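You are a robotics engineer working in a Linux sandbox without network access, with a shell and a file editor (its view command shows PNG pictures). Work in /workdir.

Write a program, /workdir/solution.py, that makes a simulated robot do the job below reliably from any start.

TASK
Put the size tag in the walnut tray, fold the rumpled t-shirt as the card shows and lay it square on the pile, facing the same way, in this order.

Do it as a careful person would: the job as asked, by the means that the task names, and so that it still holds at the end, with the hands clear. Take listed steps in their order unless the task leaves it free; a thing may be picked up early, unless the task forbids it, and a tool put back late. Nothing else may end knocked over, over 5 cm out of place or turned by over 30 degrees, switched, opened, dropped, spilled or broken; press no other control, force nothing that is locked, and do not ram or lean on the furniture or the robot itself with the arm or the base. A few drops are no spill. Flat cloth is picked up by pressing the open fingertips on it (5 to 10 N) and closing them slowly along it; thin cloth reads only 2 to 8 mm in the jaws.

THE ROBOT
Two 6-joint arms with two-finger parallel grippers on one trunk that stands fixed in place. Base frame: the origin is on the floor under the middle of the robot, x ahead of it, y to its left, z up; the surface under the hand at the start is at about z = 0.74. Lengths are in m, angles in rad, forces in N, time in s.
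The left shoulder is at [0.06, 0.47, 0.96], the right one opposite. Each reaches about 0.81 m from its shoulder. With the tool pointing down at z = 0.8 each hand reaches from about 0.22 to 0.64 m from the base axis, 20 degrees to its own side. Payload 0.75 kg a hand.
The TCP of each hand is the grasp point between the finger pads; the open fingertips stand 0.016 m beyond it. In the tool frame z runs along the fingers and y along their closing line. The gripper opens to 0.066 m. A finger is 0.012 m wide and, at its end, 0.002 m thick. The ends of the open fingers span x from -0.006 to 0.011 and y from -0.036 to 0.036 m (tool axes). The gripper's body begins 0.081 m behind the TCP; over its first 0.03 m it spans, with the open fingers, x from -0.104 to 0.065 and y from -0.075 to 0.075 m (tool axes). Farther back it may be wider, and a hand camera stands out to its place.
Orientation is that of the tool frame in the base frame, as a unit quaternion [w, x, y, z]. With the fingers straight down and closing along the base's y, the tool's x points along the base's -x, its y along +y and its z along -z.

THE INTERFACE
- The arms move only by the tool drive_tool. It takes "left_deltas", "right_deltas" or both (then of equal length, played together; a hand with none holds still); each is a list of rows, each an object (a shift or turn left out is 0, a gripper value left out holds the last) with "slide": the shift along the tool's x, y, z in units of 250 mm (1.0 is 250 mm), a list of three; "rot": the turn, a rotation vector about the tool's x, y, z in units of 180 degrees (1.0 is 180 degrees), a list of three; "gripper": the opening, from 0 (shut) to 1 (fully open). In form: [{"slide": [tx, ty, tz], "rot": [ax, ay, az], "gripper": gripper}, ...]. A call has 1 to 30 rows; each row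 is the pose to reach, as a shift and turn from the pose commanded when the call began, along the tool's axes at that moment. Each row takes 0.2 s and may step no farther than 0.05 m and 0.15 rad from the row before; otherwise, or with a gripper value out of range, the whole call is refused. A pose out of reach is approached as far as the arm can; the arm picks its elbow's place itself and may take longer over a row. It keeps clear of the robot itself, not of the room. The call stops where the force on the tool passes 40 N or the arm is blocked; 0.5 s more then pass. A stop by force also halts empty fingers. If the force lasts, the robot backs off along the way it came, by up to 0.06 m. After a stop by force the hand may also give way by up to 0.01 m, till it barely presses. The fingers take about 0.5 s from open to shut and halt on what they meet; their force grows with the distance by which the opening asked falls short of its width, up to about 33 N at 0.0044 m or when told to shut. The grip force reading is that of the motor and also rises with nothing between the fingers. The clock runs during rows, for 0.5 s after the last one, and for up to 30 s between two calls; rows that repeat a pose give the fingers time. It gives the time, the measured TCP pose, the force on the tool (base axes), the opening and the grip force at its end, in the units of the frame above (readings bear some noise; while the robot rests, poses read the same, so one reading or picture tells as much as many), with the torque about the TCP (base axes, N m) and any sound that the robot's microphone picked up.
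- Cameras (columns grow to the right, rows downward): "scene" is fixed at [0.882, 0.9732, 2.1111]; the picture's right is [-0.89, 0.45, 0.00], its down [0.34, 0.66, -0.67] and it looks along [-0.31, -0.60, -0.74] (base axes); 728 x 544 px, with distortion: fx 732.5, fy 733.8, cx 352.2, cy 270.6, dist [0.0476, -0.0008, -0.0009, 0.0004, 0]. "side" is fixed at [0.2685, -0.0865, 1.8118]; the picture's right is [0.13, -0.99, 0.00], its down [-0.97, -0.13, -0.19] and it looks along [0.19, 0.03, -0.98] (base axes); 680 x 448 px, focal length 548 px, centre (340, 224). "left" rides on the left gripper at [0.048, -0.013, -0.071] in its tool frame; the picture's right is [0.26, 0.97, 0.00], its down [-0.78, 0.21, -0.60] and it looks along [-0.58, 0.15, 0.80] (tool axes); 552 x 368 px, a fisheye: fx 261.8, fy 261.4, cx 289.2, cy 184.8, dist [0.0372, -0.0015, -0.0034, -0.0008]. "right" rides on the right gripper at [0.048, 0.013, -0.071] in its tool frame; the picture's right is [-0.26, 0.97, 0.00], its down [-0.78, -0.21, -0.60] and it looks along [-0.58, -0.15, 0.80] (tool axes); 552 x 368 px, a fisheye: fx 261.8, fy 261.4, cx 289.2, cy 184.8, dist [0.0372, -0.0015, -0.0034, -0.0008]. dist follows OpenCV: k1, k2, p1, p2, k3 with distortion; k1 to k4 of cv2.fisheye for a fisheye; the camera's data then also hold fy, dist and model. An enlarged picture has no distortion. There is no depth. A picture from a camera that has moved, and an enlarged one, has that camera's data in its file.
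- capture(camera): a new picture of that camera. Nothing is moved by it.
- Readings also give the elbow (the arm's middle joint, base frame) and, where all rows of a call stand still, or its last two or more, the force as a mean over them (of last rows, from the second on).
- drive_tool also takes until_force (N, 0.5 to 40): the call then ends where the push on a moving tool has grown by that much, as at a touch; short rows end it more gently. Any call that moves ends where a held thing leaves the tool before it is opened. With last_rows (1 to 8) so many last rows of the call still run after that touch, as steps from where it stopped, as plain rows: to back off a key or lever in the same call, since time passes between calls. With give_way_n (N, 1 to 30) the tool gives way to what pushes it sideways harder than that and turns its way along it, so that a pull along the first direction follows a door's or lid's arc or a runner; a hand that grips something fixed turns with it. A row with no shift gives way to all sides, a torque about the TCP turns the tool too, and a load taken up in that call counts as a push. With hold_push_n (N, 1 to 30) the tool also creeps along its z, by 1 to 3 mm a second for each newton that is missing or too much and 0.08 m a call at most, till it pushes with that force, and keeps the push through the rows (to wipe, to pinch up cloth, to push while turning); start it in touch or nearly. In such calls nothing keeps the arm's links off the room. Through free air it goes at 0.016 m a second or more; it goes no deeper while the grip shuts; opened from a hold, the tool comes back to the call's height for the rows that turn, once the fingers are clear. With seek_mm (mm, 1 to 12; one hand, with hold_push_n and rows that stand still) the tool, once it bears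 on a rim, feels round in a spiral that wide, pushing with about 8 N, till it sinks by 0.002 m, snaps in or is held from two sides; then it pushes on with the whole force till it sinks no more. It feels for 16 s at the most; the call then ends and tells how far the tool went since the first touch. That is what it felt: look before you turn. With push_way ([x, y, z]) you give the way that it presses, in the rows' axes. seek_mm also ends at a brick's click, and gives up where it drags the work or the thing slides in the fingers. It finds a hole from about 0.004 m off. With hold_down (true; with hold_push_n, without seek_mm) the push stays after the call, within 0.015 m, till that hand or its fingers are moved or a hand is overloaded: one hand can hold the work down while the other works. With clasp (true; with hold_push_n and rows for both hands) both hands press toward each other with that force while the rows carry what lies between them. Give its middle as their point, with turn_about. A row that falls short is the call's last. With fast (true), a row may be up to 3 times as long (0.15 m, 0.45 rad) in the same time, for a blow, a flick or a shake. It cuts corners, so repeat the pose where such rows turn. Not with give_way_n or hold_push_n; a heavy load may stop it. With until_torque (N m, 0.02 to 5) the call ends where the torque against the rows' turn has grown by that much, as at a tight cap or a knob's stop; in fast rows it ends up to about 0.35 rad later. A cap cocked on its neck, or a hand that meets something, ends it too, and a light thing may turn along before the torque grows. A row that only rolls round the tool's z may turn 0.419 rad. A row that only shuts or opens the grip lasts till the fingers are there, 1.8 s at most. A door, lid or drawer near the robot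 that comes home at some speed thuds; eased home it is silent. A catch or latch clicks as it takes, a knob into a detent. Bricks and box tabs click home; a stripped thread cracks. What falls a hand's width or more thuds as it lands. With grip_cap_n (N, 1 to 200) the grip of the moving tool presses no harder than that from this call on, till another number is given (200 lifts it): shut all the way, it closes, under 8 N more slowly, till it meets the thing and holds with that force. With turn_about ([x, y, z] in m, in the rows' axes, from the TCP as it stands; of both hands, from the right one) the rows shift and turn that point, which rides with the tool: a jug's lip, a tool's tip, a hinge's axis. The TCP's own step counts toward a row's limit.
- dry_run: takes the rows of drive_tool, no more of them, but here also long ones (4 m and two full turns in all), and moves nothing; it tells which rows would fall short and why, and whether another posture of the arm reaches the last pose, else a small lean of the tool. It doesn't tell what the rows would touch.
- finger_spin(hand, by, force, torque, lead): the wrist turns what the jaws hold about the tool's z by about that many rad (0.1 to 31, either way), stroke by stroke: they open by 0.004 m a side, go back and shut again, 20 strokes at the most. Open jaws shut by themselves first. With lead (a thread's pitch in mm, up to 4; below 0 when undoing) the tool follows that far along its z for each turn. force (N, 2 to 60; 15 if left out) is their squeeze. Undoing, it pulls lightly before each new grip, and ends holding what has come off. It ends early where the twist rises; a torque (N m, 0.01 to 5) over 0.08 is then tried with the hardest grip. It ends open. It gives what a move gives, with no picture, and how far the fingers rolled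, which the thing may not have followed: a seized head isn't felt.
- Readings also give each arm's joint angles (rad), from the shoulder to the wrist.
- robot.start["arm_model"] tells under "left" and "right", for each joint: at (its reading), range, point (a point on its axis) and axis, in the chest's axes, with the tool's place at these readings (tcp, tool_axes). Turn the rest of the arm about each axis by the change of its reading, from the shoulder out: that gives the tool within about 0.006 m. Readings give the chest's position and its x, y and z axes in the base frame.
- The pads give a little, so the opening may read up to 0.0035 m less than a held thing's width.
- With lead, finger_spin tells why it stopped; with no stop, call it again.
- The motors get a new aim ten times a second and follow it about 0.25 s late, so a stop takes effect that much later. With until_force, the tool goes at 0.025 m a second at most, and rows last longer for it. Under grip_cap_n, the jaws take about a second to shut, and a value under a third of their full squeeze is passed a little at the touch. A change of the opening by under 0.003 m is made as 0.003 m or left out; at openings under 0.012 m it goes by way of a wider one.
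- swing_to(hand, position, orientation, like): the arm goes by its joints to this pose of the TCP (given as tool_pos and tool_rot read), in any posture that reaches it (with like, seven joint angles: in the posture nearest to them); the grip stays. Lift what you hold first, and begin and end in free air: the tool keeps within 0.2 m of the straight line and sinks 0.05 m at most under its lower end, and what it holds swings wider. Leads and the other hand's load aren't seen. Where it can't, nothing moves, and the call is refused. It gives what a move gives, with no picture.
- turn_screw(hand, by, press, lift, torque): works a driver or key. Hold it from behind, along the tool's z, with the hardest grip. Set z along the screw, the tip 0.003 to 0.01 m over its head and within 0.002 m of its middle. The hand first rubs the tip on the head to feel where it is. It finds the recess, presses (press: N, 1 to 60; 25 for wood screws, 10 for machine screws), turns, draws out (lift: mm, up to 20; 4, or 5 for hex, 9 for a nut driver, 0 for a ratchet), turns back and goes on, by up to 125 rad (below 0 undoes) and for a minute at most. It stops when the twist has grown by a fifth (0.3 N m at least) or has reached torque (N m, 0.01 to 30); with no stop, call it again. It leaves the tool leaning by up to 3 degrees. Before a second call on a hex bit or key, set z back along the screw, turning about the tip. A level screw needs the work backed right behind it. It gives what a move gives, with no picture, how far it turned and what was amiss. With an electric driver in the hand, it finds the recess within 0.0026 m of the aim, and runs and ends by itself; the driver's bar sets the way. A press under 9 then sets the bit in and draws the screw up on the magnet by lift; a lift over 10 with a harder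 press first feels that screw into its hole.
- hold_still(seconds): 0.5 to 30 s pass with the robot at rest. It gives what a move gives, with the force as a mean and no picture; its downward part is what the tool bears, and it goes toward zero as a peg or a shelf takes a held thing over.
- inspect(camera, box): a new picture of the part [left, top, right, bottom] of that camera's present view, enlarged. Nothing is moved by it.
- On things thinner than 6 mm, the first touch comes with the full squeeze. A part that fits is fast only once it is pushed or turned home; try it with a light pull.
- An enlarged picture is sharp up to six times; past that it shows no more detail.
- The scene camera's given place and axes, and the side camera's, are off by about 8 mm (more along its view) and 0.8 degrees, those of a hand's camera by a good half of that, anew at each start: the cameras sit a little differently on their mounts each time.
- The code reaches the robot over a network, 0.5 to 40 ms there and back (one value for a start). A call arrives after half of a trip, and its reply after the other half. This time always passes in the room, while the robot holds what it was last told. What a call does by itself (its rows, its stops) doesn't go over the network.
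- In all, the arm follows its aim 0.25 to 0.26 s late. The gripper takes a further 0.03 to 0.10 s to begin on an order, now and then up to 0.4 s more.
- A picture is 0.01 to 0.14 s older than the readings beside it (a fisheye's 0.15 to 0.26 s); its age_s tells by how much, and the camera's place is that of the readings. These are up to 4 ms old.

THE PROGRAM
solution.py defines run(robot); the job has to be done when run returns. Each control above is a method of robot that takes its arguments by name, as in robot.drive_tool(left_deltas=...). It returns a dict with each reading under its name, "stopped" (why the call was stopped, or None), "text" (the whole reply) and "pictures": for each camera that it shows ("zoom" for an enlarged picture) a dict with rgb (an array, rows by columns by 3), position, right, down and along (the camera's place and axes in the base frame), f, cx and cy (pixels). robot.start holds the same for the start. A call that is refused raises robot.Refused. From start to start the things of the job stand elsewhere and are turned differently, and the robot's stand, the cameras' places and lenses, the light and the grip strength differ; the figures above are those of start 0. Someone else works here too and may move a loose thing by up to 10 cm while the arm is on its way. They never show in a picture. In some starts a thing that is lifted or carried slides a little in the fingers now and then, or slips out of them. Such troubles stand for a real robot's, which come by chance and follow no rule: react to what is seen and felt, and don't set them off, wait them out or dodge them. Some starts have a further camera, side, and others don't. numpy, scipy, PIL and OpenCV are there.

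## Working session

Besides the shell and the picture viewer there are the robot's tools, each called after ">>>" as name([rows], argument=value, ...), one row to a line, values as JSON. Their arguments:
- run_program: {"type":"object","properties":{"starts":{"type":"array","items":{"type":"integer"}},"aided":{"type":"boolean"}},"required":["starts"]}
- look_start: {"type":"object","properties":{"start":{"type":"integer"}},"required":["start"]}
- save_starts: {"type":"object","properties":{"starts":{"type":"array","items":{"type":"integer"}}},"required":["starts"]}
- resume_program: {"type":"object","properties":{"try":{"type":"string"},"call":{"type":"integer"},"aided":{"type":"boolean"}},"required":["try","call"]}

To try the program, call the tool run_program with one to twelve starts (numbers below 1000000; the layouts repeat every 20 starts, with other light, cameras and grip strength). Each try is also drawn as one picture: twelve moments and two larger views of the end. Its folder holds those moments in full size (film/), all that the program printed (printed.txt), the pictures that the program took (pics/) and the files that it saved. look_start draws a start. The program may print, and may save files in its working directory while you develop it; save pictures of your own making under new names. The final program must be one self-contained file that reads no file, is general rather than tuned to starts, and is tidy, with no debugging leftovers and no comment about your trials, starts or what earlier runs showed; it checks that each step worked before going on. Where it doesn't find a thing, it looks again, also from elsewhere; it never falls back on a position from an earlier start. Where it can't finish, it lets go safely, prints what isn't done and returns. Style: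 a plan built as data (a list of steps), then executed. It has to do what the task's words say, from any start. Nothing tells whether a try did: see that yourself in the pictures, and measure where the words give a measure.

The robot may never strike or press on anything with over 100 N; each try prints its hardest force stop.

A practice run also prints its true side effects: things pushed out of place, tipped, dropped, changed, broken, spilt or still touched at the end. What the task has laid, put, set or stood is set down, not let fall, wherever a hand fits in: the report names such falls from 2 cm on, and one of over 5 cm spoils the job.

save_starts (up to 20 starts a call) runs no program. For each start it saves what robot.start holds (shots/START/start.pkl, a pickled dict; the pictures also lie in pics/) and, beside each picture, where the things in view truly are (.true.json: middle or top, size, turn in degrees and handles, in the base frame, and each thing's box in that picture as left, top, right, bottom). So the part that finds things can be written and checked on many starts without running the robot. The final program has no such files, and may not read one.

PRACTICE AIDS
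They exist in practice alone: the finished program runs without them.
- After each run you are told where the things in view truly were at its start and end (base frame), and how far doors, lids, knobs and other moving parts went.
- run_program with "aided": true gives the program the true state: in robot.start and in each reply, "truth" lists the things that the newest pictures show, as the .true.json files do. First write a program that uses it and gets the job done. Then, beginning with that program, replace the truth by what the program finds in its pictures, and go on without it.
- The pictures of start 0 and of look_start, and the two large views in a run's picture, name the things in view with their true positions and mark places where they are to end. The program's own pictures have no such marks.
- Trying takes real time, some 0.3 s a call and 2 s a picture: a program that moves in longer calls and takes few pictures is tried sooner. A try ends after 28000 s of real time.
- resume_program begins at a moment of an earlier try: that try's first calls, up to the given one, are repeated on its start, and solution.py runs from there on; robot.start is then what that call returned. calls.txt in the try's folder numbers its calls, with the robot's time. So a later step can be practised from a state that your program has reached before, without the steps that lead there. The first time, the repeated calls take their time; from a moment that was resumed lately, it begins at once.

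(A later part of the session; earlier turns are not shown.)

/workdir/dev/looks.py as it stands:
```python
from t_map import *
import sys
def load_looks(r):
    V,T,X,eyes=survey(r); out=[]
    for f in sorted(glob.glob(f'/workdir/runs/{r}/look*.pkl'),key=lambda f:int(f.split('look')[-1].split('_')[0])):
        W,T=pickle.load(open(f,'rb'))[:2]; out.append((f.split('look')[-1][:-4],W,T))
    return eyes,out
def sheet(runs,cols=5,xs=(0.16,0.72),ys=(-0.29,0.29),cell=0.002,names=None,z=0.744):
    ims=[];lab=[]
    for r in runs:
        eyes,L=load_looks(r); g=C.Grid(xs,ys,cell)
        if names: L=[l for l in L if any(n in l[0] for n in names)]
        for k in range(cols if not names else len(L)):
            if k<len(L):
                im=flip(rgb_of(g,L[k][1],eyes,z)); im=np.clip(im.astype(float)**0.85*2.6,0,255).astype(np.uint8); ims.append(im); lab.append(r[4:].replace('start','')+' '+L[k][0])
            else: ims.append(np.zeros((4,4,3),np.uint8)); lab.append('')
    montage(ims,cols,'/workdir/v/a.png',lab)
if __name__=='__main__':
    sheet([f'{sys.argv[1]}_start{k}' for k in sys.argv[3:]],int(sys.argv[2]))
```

```bash
cd /workdir/dev; python3 looks.py 018 6 13 33 53 8 28; grep -h "STOPPED\|realign\|^real" ../runs/018*/log.txt | cut -c1-200 | head -50
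```

```text
real 1586
realign {'left': array([-0.0029,  0.0029,  0.0045, -0.0001,  0.0023, -0.006 ]), 'right': array([-0.0013, -0.0078,  0.0074,  0.0014,  0.005 ,  0.0156])}
realign {'left': array([-0.0058,  0.0042,  0.0032,  0.0132,  0.0025, -0.0112]), 'right': array([-0.0055, -0.0019, -0.0034,  0.0073, -0.0121, -0.001 ])}
realign {'left': array([-0.0023,  0.0029,  0.0075,  0.0064,  0.0004, -0.0202]), 'right': array([-0.012 ,  0.0044, -0.0033,  0.0215,  0.0005, -0.0001])}
  STOPPED drive_tool 179.6 stopped in row 1 (right hand): the force on the tool passed its limit at 40 N (the readings are from after the stop); the commanded pose is now the measured one
  STOPPED drive_tool 186.6 stopped in row 1 (right hand): the force on the tool passed its limit at 48 N (the readings are from after the stop); the commanded pose is now the measured one
realign {'left': array([-0.0019,  0.0031,  0.0024,  0.0035,  0.0034, -0.0075]), 'right': array([ 0.0014, -0.0017,  0.0004, -0.0027,  0.0054, -0.0015])}
real 1822
realign {'left': array([-0.0028,  0.0032, -0.0031,  0.0117, -0.0046, -0.0075]), 'right': array([-0.0016, -0.0004, -0.005 ,  0.0166, -0.0064, -0.0029])}
realign {'left': array([-0.0009,  0.0062,  0.0007,  0.0261, -0.01  , -0.027 ]), 'right': array([-0.0053,  0.0024, -0.0031,  0.0064,  0.0083, -0.0185])}
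realign {'left': array([-0.0053, -0.0011,  0.0017, -0.0047, -0.0006, -0.0108]), 'right': array([-0.0038, -0.0017, -0.0008,  0.012 , -0.006 ,  0.0071])}
real 1538
realign {'left': array([-0.0013,  0.0033, -0.0042,  0.0095, -0.0087, -0.0041]), 'right': array([-0.0018,  0.0007, -0.0051,  0.0046, -0.002 , -0.0141])}
realign {'left': array([-0.0037,  0.0008, -0.0013, -0.    , -0.0002,  0.0022]), 'right': array([-0.0063,  0.0029, -0.0046,  0.0045,  0.0018, -0.0131])}
realign {'left': array([-0.0046,  0.0038,  0.0031, -0.0003,  0.0174, -0.0116]), 'right': array([-0.003 ,  0.0013,  0.0022,  0.0152,  0.0074,  0.0005])}
real 1377
realign {'left': array([-0.0031,  0.0023,  0.0056, -0.0059,  0.009 , -0.0054]), 'right': array([-0.0019, -0.0027,  0.005 , -0.0014,  0.0001,  0.0099])}
realign {'left': array([-0.0034,  0.0053,  0.0048,  0.0111,  0.0002, -0.0092]), 'right': array([-0.0058,  0.0016, -0.0039,  0.0161, -0.0145,  0.0003])}
  STOPPED drive_tool 179.3 stopped in row 1 (right hand): the force on the tool passed its limit at 41 N (the readings are from after the stop); the commanded pose is now the measured one
  STOPPED drive_tool 185.8 stopped in row 1 (right hand): the force on the tool passed its limit at 45 N (the readings are from after the stop); the commanded pose is now the measured one
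realign {'left': array([-0.0003,  0.0052,  0.0042,  0.0069,  0.0117, -0.0181]), 'right': array([-0.0025, -0.0014,  0.0007, -0.011 ,  0.0085,  0.0018])}
real 1740
realign {'left': array([-0.0035,  0.0087,  0.0055,  0.0466,  0.0023, -0.0313]), 'right': array([-0.0042, -0.0018,  0.0048, -0.003 ,  0.0001,  0.0045])}
realign {'left': array([-0.0027,  0.0027,  0.0061,  0.0016, -0.0014, -0.0102]), 'right': array([-0.0046, -0.0043,  0.0053,  0.0039,  0.0058,  0.0162])}
realign {'left': array([ 0.0006, -0.0034, -0.0067, -0.0088, -0.0096,  0.0107]), 'right': array([ 0.    ,  0.0002, -0.0002, -0.0015, -0.0034, -0.0085])}
real 1527
real 507
  STOPPED drive_tool 156.7 stopped in row 1 (right hand): the force on the tool passed its limit at 40 N (the readings are from after the stop); the commanded pose is now the measured one
realign {'left': array([ 0.0003,  0.0035,  0.0018, -0.0028, -0.0026, -0.0063]), 'right': array([-0.0012, -0.004 , -0.0007, -0.0023, -0.0045, -0.0007])}
real 1549
  STOPPED drive_tool 36.2 stopped in row 1 (left hand): the force on the tool passed its limit at 40 N (the readings are from after the stop); the commanded pose is now the measured one
realign {'left': array([-0.0041,  0.0001, -0.0011, -0.0213,  0.0113,  0.0104]), 'right': array([-0.0017, -0.0011,  0.003 , -0.0117, -0.0028,  0.0052])}
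realign {'left': array([-0.0065,  0.0036, -0.0081, -0.0007, -0.0172,  0.0088]), 'right': array([-0.0079,  0.0049, -0.0011,  0.0241, -0.0098, -0.0068])}
realign {'left': array([-0.001 ,  0.0016, -0.0045, -0.0054, -0.0127,  0.0084]), 'right': array([-0.0092, -0.0006, -0.004 ,  0.0116, -0.0109, -0.0068])}
  STOPPED drive_tool 173.5 stopped in row 1 (left hand): the force on the tool passed its limit at 40 N (the readings are from after the stop); the commanded pose is now the measured one
  STOPPED drive_tool 180.2 stopped in row 1 (left hand): the force on the tool passed its limit at 48 N (the readings are from after the stop); the commanded pose is now the measured one
  STOPPED drive_tool 187.1 stopped in row 1 (left hand): the force on the tool passed its limit at 44 N (the readings are from after the stop); the commanded pose is now the measured one
realign {'left': array([-0.0023,  0.0019,  0.001 ,  0.0041,  0.0053,  0.0025]), 'right': array([-0.0014, -0.0026,  0.0013, -0.0043,  0.0039, -0.0002])}
real 1766
real 972
realign {'left': array([-0.0043,  0.0018,  0.0053,  0.0045,  0.0039, -0.006 ]), 'right': array([-0.0047, -0.002 ,  0.0056, -0.0007,  0.0042,  0.0083])}
realign {'left': array([-0.0027,  0.0038,  0.0059,  0.0088, -0.0066, -0.01  ]), 'right': array([-0.0099,  0.0046, -0.0036,  0.0196, -0.0125, -0.007 ])}
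  STOPPED drive_tool 175.4 stopped in row 1 (left hand): the force on the tool passed its limit at 40 N (the readings are from after the stop); the commanded pose is now the measured one
realign {'left': array([-0.0003,  0.0016, -0.0015,  0.0002,  0.0045, -0.0003]), 'right': array([-0.0042,  0.0009,  0.003 ,  0.0022,  0.0033,  0.0041])}
real 1607
realign {'left': array([-0.0038,  0.0042,  0.0059, -0.0034,  0.0055, -0.0068]), 'right': array([-0.0038, -0.0026,  0.0037, -0.0012,  0.    ,  0.009 ])}
realign {'left': array([ 0.003 , -0.003 , -0.007 , -0.0091, -0.0077,  0.0134]), 'right': array([-0.0006,  0.0005, -0.0021,  0.0044, -0.0052, -0.0049])}
  STOPPED drive_tool 172.1 stopped in row 1 (left hand): the force on the tool passed its limit at 40 N (the readings are from after the stop); the commanded pose is now the measured one
  STOPPED drive_tool 178.6 stopped in row 1 (left hand): the force on the tool passed its limit at 42 N (the readings are from after the stop); the commanded pose is now the measured one
  STOPPED drive_tool 185.1 stopped in row 1 (left hand): the force on the tool passed its limit at 41 N (the readings are from after the stop); the commanded pose is now the measured one
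```

View /workdir/v/a.png

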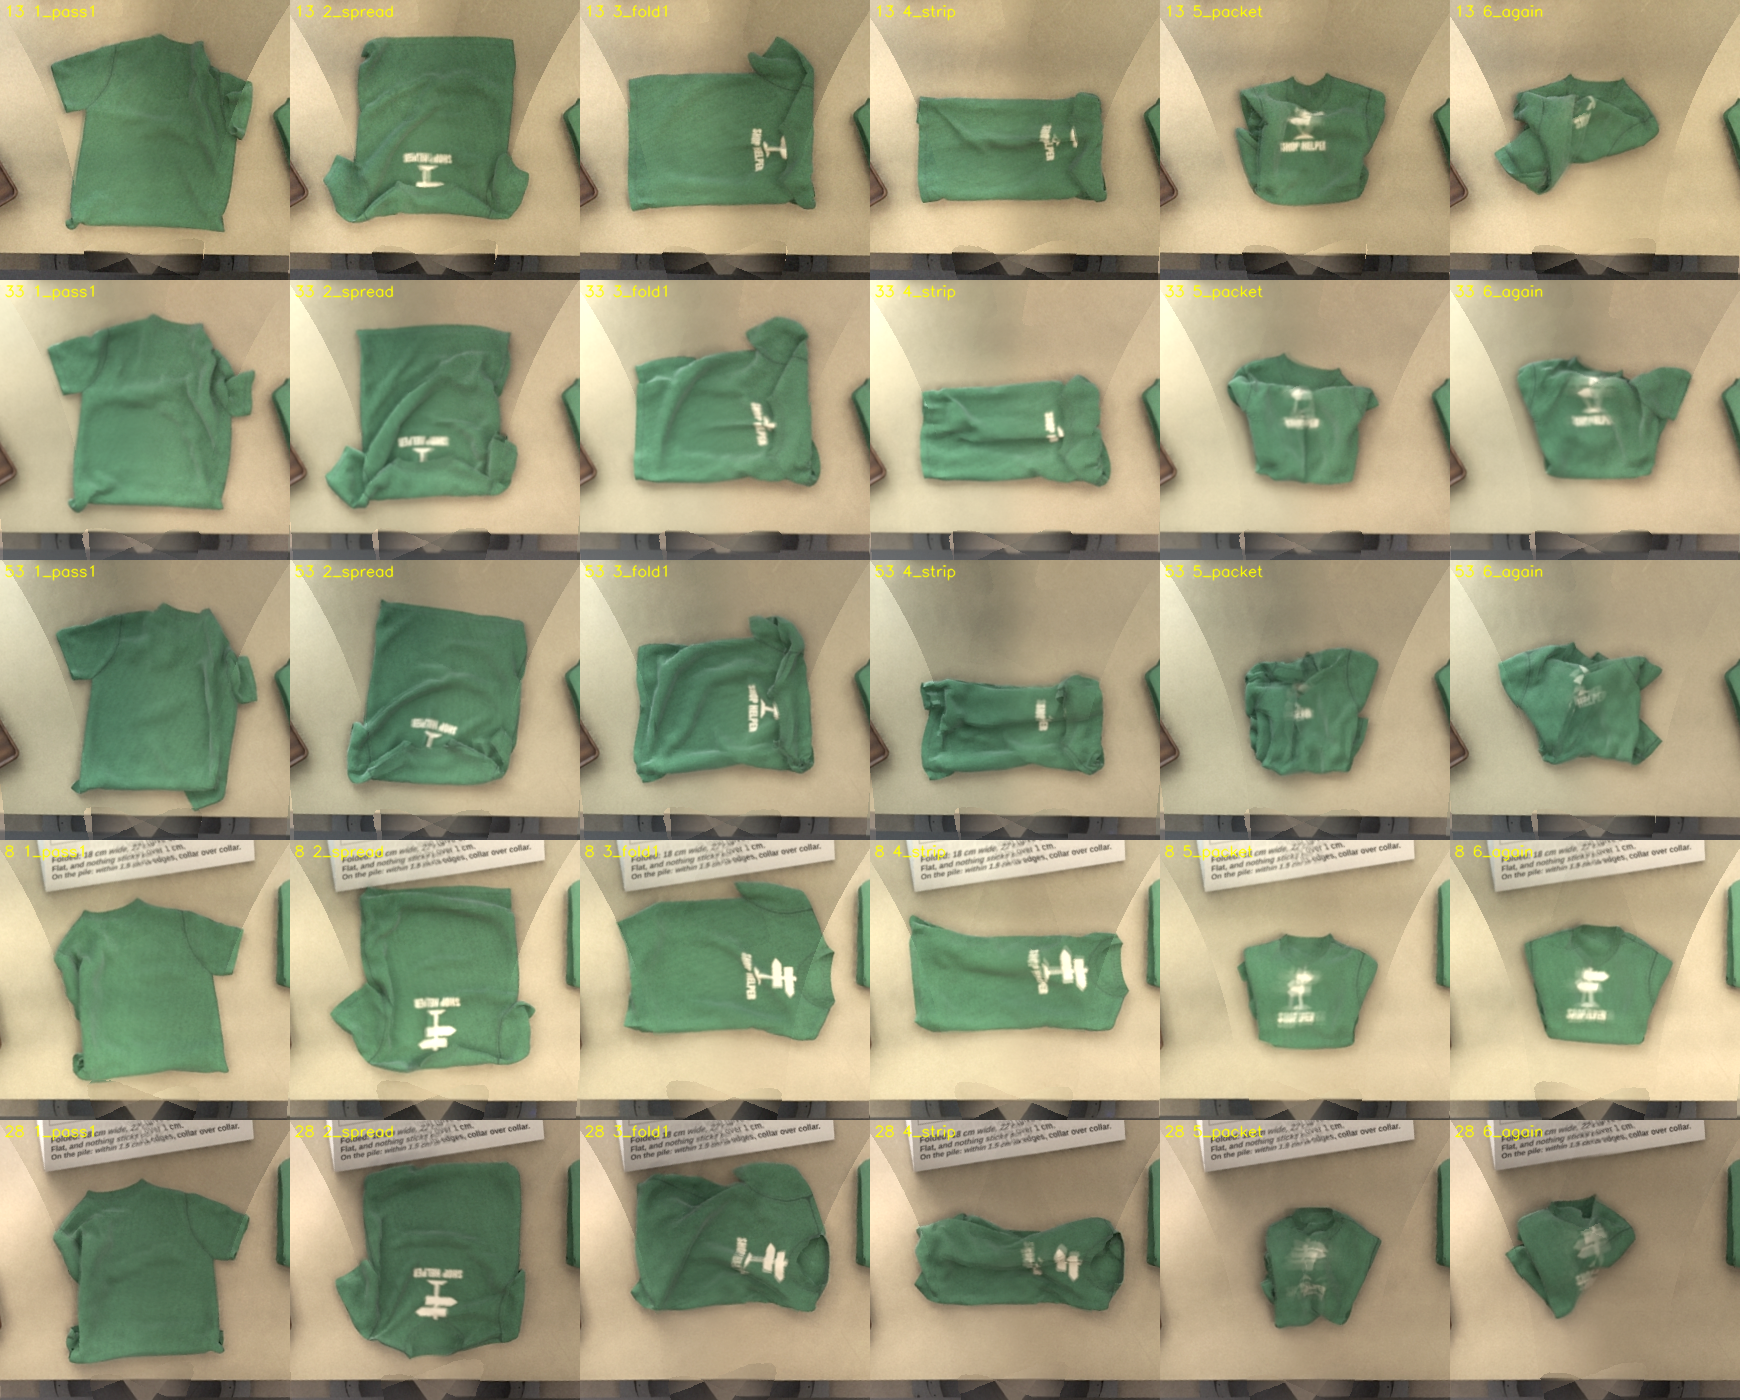

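```bash
cd /workdir/dev; python3 looks.py 018 6 7 9 19 11 18 73 38; for k in 73 38; do grep -v "^press\|^poses\|^tips" ../runs/018_start$k/log.txt | cut -c1-250 | tail -22 | grep -v "File\|~\|\^"; done; grep -h "^pinch" ../runs/018*/log.txt | grep -c .;  grep  "^pinch.*(0.0," ../runs/018*/log.txt | cut -c1-220
```

```text
== strip t 119.8 own [[0.268, -0.073, 0.743], [0.266, 0.025, 0.762], [0.562, 0.038, 0.755], [0.551, -0.05, 0.756]] neck [0.667, 0.018, 0.742] open 0.62 top 0.782
strip [ 0.4705 -0.0045] 7.493165447043147 [0.4029 0.2395] 0.41835157001301027
pinch 130.4 {'left': (0.0047, array([ 0.0057, -0.0046,  0.006 ])), 'right': (0.0031, array([0.004 , 0.0028, 0.0018]))}
laid 0.014 {'left': array([-0.0005, -0.0045,  0.0052, -0.0041,  0.2326, -0.1215]), 'right': array([-0.0023,  0.005 ,  0.0007, -0.0017,  0.648 ,  0.128 ])} [0.0034, 0.0025]
CRASH Traceback (most recent call last):
    try: f(Spy(robot))
    x.shoulders(0.255,0.125); x.look('shoulders'); F=x.frame(); x.side(F,'left'); x.look('left'); x.side(F,'right'); x.look('strip'); x.hem(); x.look('hem',z=0.752)
    b.set_grip(HANDS,0.3); b.move({h:[shifted(b.aim(h),np.r_[sweep*B.axes[0],0.004])] for h in HANDS}); let_go(b,HANDS,0.3)
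    rows += [self._settled(wanted, width) for wanted in self._between(last, goals, step)]
    raise Failed("no room or reach for " + " and ".join(f"the {h} hand at {np.round(p[:3], 2)}" for h, p in wanted.items()))
core.Failed: no room or reach for the left hand at [0.64 0.09 0.78] and the right hand at [ 0.66 -0.05  0.78]

real 972
hung True [0.0034, 0.0028] {'left': array([ 0.0004, -0.0029,  0.0057,  0.0038,  0.3546, -0.2434]), 'right': array([-0.0001,  0.0035,  0.005 ,  0.0038,  0.174 ,  0.0606])}
== shoulders t 72.4 own [[0.282, -0.193, 0.742], [0.295, 0.119, 0.752], [0.615, 0.131, 0.752], [0.569, -0.206, 0.749]] neck [0.607, -0.059, 0.742] open 0.69 top 0.791
side left {'right': array([0.0186, 0.1486]), 'left': array([0.3   , 0.1826])}
pinch 79.5 {'left': (0.0037, array([ 0.0011, -0.0056,  0.0035])), 'right': (0.0022, array([0.005 , 0.0024, 0.0059]))}
CRASH Traceback (most recent call last):
    try: f(Spy(robot))
    x.shoulders(0.255,0.125); x.look('shoulders'); F=x.frame(); x.side(F,'left'); x.look('left'); x.side(F,'right'); x.look('strip'); x.hem(); x.look('hem',z=0.752)
    b.move(W,step=0.035); log('laid',{n:b.pose(n)-W[n][-1] for n in W},[b.opening(n) for n in W]); let_go(b,HANDS,0.4)
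    rows += [self._settled(wanted, width) for wanted in self._between(last, goals, step)]
    raise Failed("no room or reach for " + " and ".join(f"the {h} hand at {np.round(p[:3], 2)}" for h, p in wanted.items()))
core.Failed: no room or reach for the right hand at [0.32 0.02 0.76] and the left hand at [ 0.59 -0.03  0.76]

real 507
81
../runs/018_start11/log.txt:pinch 174.4 {'left': (0.0, array([ 0.0103, -0.0027,  0.0045])), 'right': (0.0035, array([0.005 , 0.0028, 0.0035]))}
../runs/018_start13/log.txt:pinch 173.6 {'left': (0.0, array([ 0.0045, -0.0005,  0.0025])), 'right': (0.0, array([ 0.009 , -0.0028, -0.0011]))}
../runs/018_start13/log.txt:pinch 180.5 {'left': (0.002, array([ 0.0043, -0.0003,  0.0033])), 'right': (0.0, array([ 0.0046, -0.0001, -0.0011]))}
../runs/018_start13/log.txt:pinch 188.1 {'right': (0.0, array([-0.0005,  0.0033, -0.001 ]))}
../runs/018_start18/log.txt:pinch 174.9 {'left': (0.0, array([ 0.0043, -0.0008,  0.0022])), 'right': (0.0029, array([0.0038, 0.0009, 0.0029]))}
../runs/018_start19/log.txt:pinch 164.0 {'left': (0.0, array([0.0045, 0.0015, 0.0018])), 'right': (0.0014, array([ 0.0015, -0.0001,  0.0014]))}
../runs/018_start28/log.txt:pinch 174.4 {'left': (0.0031, array([ 0.0045, -0.0015,  0.0004])), 'right': (0.0, array([ 0.0018, -0.0013,  0.0021]))}
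../runs/018_start28/log.txt:pinch 180.4 {'right': (0.0, array([ 0.0002, -0.0018,  0.0027]))}
../runs/018_start28/log.txt:pinch 186.9 {'right': (0.0, array([0.0015, 0.0013, 0.0027]))}
../runs/018_start33/log.txt:pinch 169.4 {'left': (0.0, array([0.0057, 0.0022, 0.0007])), 'right': (0.0031, array([ 0.0041, -0.0002,  0.0025]))}
../runs/018_start53/log.txt:pinch 157.6 {'left': (0.0026, array([ 0.008 , -0.0022,  0.0065])), 'right': (0.0, array([ 0.0031,  0.0031, -0.0006]))}
../runs/018_start7/log.txt:pinch 174.5 {'left': (0.0, array([-0.0052,  0.0028, -0.0002])), 'right': (0.0024, array([0.0052, 0.0038, 0.0059]))}
../runs/018_start7/log.txt:pinch 181.2 {'left': (0.0, array([0.0017, 0.0008, 0.0001]))}
../runs/018_start7/log.txt:pinch 188.2 {'left': (0.0, array([ 0.0008, -0.0014,  0.0003]))}
../runs/018_start9/log.txt:pinch 173.0 {'left': (0.0, array([-0.0038,  0.0008,  0.0013])), 'right': (0.0035, array([0.0028, 0.0031, 0.0058]))}
../runs/018_start9/log.txt:pinch 179.5 {'left': (0.0, array([-0.0015,  0.0004,  0.0019]))}
```

View /workdir/v/a.png

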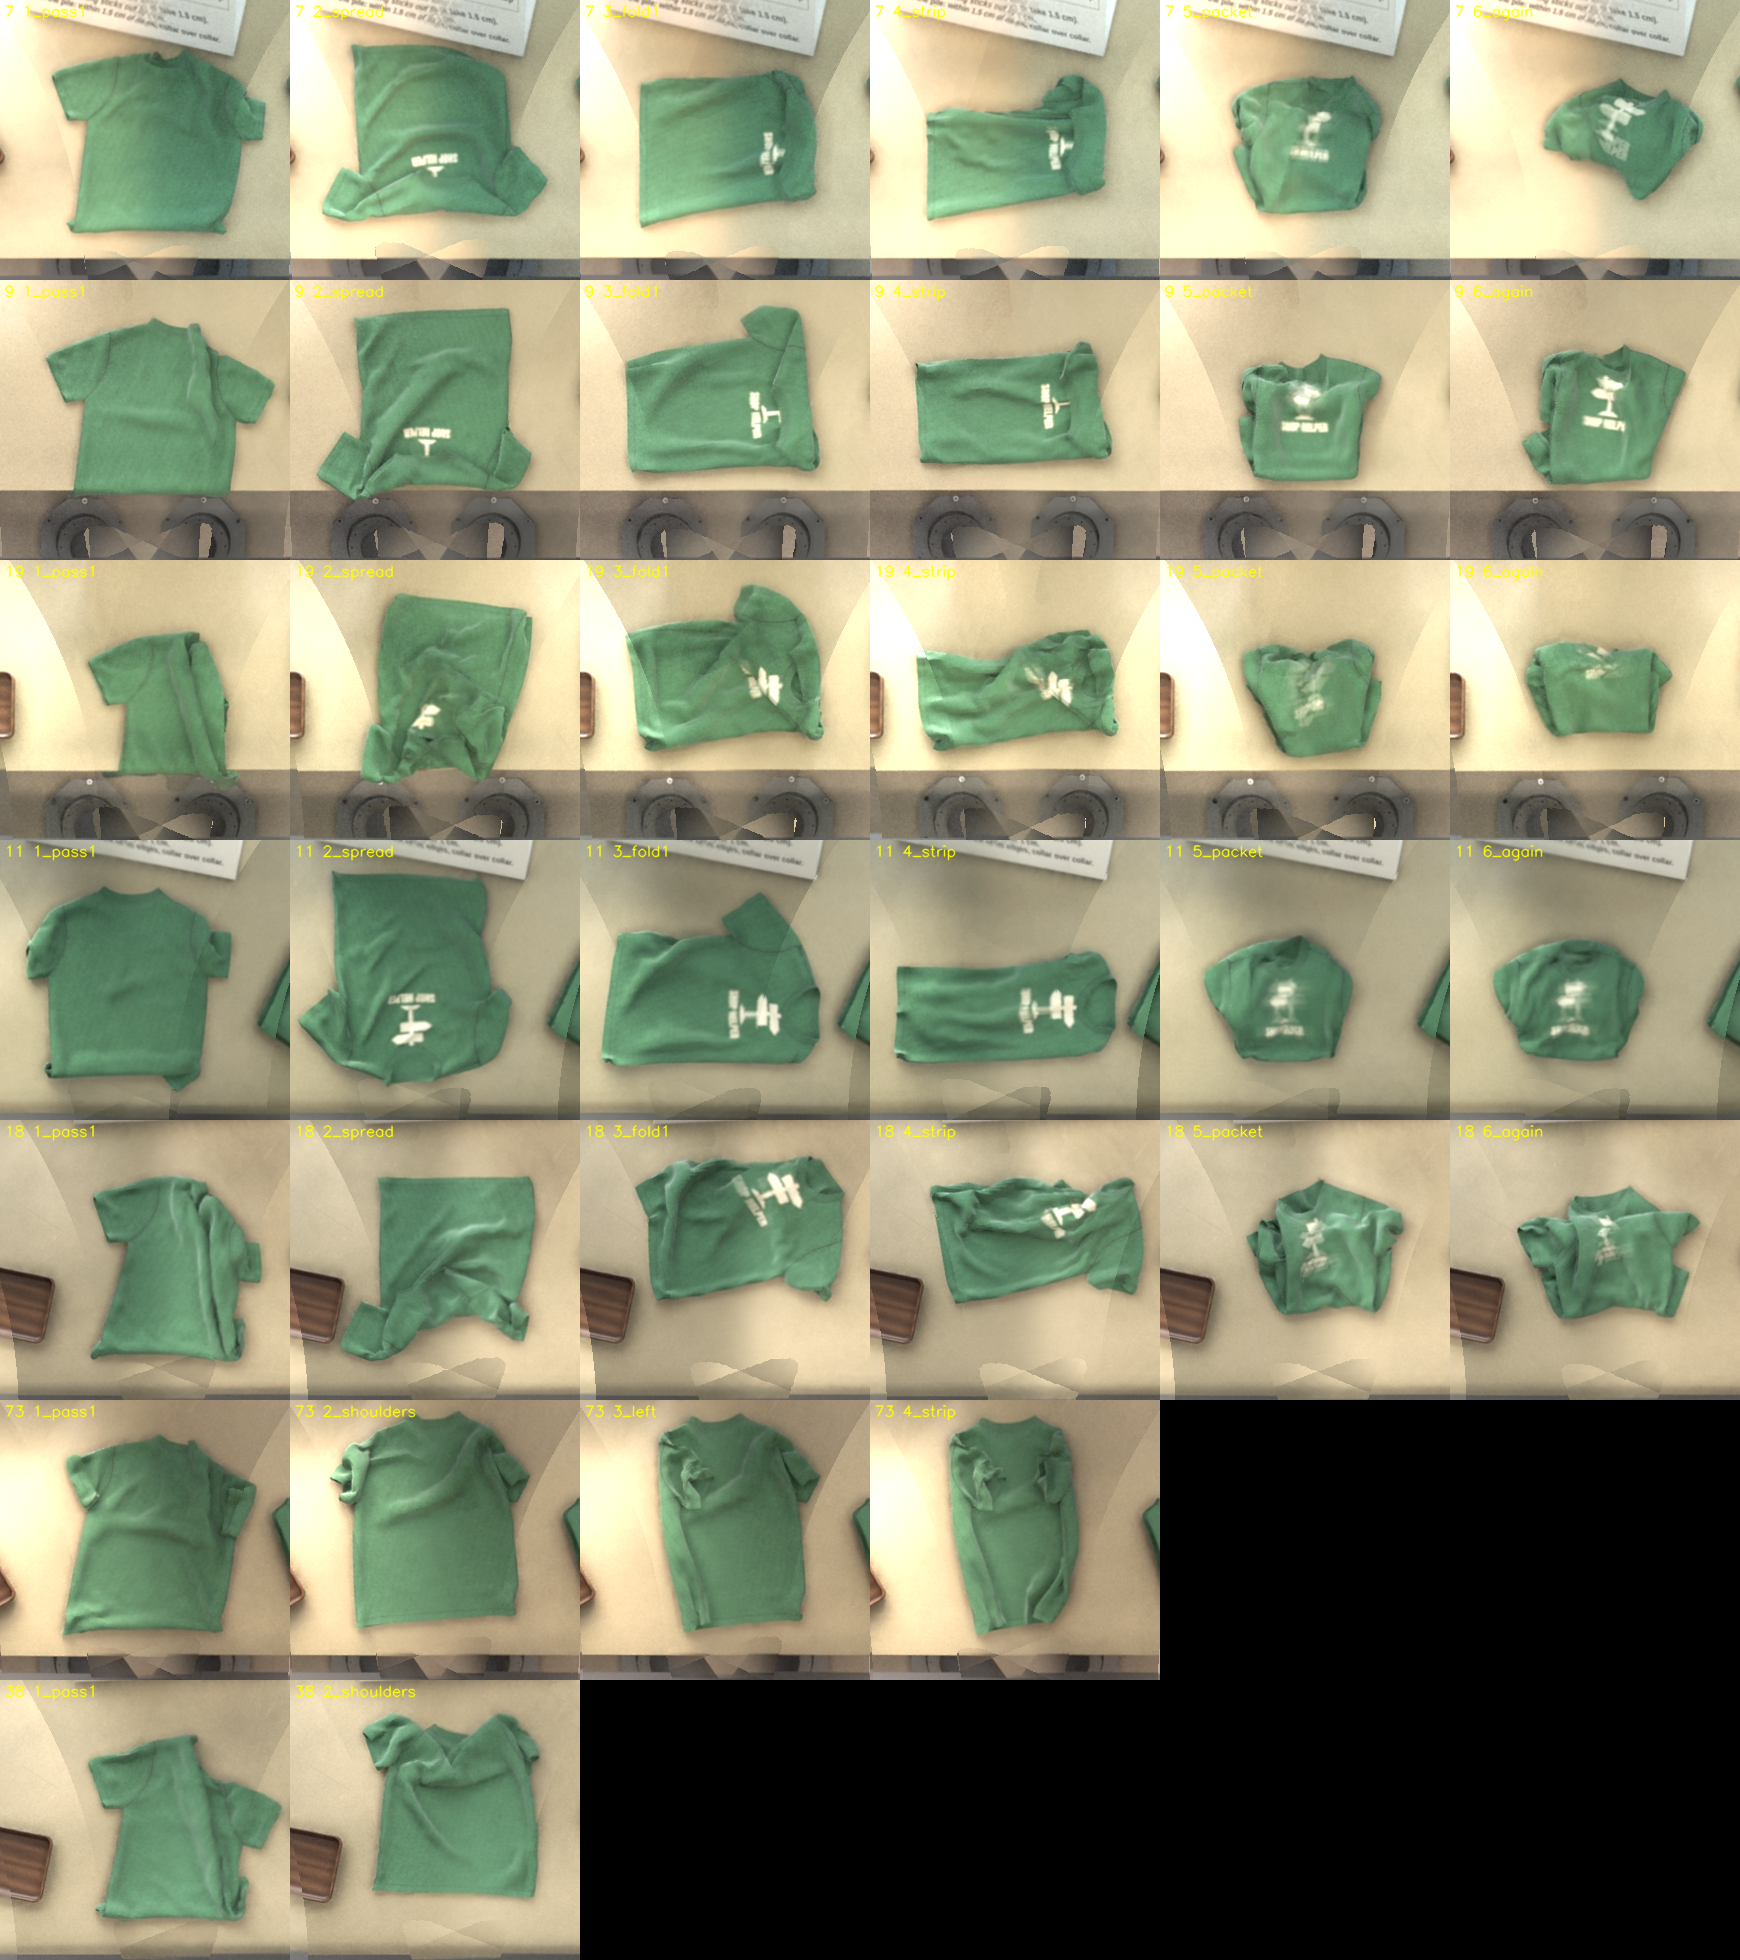

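```bash
cd /workdir; for k in 11 8 13 9; do grep "^==" runs/018_start$k/log.txt | cut -c1-220; done; ls runs/018_start11/film runs/018_start8/film runs/018_start9/film runs/018_start13/film | tr '\n' ' '; grep "^pinch\|^laid" runs/018_start11/log.txt | cut -c1-60
```

```text
== pass1 t 53.7 own [[0.214, -0.061, 0.745], [0.266, 0.198, 0.753], [0.48, 0.214, 0.741], [0.53, -0.153, 0.744]] neck [0.607, 0.031, 0.742] open 0.8 top 0.778
== spread t 80.7 own [[0.632, -0.088, 0.742], [0.648, 0.207, 0.744], [0.344, 0.267, 0.752], [0.359, -0.118, 0.741]] neck [0.23, 0.047, 0.744] open 0.88 top 0.768
== fold1 t 114.3 own [[0.525, 0.212, 0.742], [0.316, 0.234, 0.742], [0.36, -0.052, 0.741], [0.602, -0.076, 0.75]] neck [0.367, -0.184, 0.746] open 0.75 top 0.775
== strip t 136.2 own [[0.397, 0.22, 0.744], [0.323, 0.23, 0.742], [0.367, -0.052, 0.741], [0.43, -0.088, 0.741]] neck [0.389, -0.197, 0.746] open 0.55 top 0.776
== packet t 167.5 own [[0.45, 0.154, 0.747], [0.441, -0.055, 0.743], [0.432, -0.018, 0.765], [0.434, 0.147, 0.747]] neck [0.507, 0.03, 0.768] open 0.38 top 0.784
== again t 192.5 own [[0.471, 0.144, 0.742], [0.429, -0.052, 0.741], [0.435, -0.025, 0.751], [0.437, 0.146, 0.746]] neck [0.489, 0.031, 0.751] open 0.39 top 0.783
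== pass1 t 58.8 own [[0.291, -0.143, 0.744], [0.282, 0.13, 0.767], [0.422, 0.102, 0.741], [0.545, -0.187, 0.746]] neck [0.581, 0.062, 0.742] open 0.68 top 0.772
== spread t 85.5 own [[0.619, -0.144, 0.742], [0.614, 0.129, 0.742], [0.363, 0.199, 0.749], [0.328, -0.156, 0.741]] neck [0.293, 0.007, 0.759] open 0.79 top 0.792
== fold1 t 114.6 own [[0.535, 0.19, 0.742], [0.366, 0.17, 0.747], [0.407, -0.116, 0.741], [0.587, -0.088, 0.741]] neck [0.443, -0.212, 0.742] open 0.71 top 0.772
== strip t 136.2 own [[0.543, 0.195, 0.748], [0.367, 0.17, 0.747], [0.414, -0.112, 0.741], [0.478, -0.129, 0.741]] neck [0.464, -0.213, 0.742] open 0.54 top 0.777
== packet t 168.5 own [[0.461, 0.123, 0.742], [0.461, -0.118, 0.752], [0.478, -0.067, 0.748], [0.481, 0.034, 0.746]] neck [0.526, -0.009, 0.742] open 0.34 top 0.785
== again t 190.8 own [[0.495, 0.115, 0.742], [0.49, -0.131, 0.746], [0.489, -0.076, 0.752], [0.508, 0.046, 0.748]] neck [0.548, -0.008, 0.75] open 0.36 top 0.779
== pass1 t 50.1 own [[0.295, -0.15, 0.742], [0.259, 0.155, 0.746], [0.582, 0.186, 0.742], [0.519, -0.174, 0.771]] neck [0.627, -0.062, 0.742] open 0.8 top 0.772
== spread t 78.0 own [[0.632, -0.149, 0.742], [0.598, 0.15, 0.742], [0.331, 0.188, 0.741], [0.348, -0.175, 0.741]] neck [0.337, 0.021, 0.752] open 0.79 top 0.772
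== fold1 t 114.3 own [[0.551, 0.197, 0.743], [0.336, 0.181, 0.742], [0.394, -0.147, 0.741], [0.627, -0.112, 0.745]] neck [0.402, -0.122, 0.759] open 0.68 top 0.782
== strip t 135.4 own [[0.473, 0.193, 0.742], [0.343, 0.18, 0.741], [0.403, -0.15, 0.741], [0.427, -0.129, 0.741]] neck [0.427, -0.123, 0.762] open 0.49 top 0.783
== packet t 166.3 own [[0.454, 0.138, 0.75], [0.412, -0.097, 0.755], [0.471, -0.084, 0.741], [0.45, 0.105, 0.741]] neck [0.538, -0.007, 0.752] open 0.42 top 0.799
== again t 202.0 own [[0.409, 0.178, 0.742], [0.428, 0.051, 0.742], [0.467, -0.047, 0.741], [0.467, 0.132, 0.741]] neck [0.548, 0.001, 0.742] open 0.32 top 0.815
== pass1 t 48.9 own [[0.289, -0.143, 0.634], [0.289, 0.144, 0.67], [0.575, 0.188, 0.741], [0.519, -0.253, 0.747]] neck [0.629, -0.064, 0.742] open 0.77 top 0.767
== spread t 81.4 own [[0.663, -0.15, 0.742], [0.644, 0.157, 0.742], [0.326, 0.226, 0.752], [0.361, -0.191, 0.743]] neck [0.369, 0.023, 0.752] open 0.79 top 0.775
== fold1 t 117.0 own [[0.548, 0.193, 0.742], [0.397, 0.171, 0.744], [0.457, -0.159, 0.741], [0.642, -0.114, 0.741]] neck [0.443, -0.115, 0.756] open 0.66 top 0.772
== strip t 138.1 own [[0.531, 0.192, 0.742], [0.41, 0.172, 0.742], [0.48, -0.153, 0.741], [0.506, -0.133, 0.741]] neck [0.467, -0.114, 0.759] open 0.52 top 0.782
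== packet t 166.7 own [[0.451, 0.102, 0.757], [0.456, -0.096, 0.756], [0.485, -0.081, 0.741], [0.472, 0.082, 0.741]] neck [0.543, -0.001, 0.753] open 0.39 top 0.794
== again t 200.4 own [[0.416, 0.12, 0.75], [0.472, -0.076, 0.755], [0.544, -0.1, 0.742], [0.488, 0.064, 0.741]] neck [0.569, -0.019, 0.749] open 0.46 top 0.781
runs/018_start11/film: 00_0s.png 01_12s.png 02_43s.png 03_54s.png 04_71s.png 05_81s.png 06_100s.png 07_112s.png 08_129s.png 09_149s.png 10_174s.png 11_193s.png  runs/018_start13/film: 00_0s.png 01_11s.png 02_42s.png 03_54s.png 04_72s.png 05_84s.png 06_104s.png 07_118s.png 08_140s.png 09_156s.png 10_184s.png 11_202s.png  runs/018_start8/film: 00_0s.png 01_12s.png 02_33s.png 03_54s.png 04_69s.png 05_82s.png 06_101s.png 07_118s.png 08_133s.png 09_157s.png 10_175s.png 11_191s.png  runs/018_start9/film: 00_0s.png 01_11s.png 02_41s.png 03_53s.png 04_66s.png 05_87s.png 06_100s.png 07_121s.png 08_138s.png 09_154s.png 10_180s.png 11_200s.png pinch 36.2 {'left': (0.0023, array([ 0.0038, -0.0026,  0.001
pinch 63.9 {'left': (0.0039, array([ 0.0027, -0.0023,  0.002
laid True [0.0035, 0.002] {'left': array([ 0.0058, -0.0016, 
pinch 92.9 {'left': (0.0023, array([ 0.0024, -0.0007,  0.003
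laid True [0.002, 0.0027] {'left': array([ 0.006 , -0.0024, 
pinch 124.9 {'left': (0.002, array([ 0.0021, -0.0029,  0.001
laid2 [0.002, 0.0027] {'left': array([-0.0022,  0.0006,  0.0
pinch 148.8 {'left': (0.0035, array([ 0.0024, -0.0012,  0.00
laid True [0.0031, 0.0027] {'left': array([ 0.0042, -0.    ,
pinch 174.4 {'left': (0.0, array([ 0.0103, -0.0027,  0.0045]
pinch 179.3 {'left': (0.0039, array([ 0.0075, -0.0037,  0.00
laid True [0.0039, 0.0031] {'left': array([ 0.0053,  0.0016,
```

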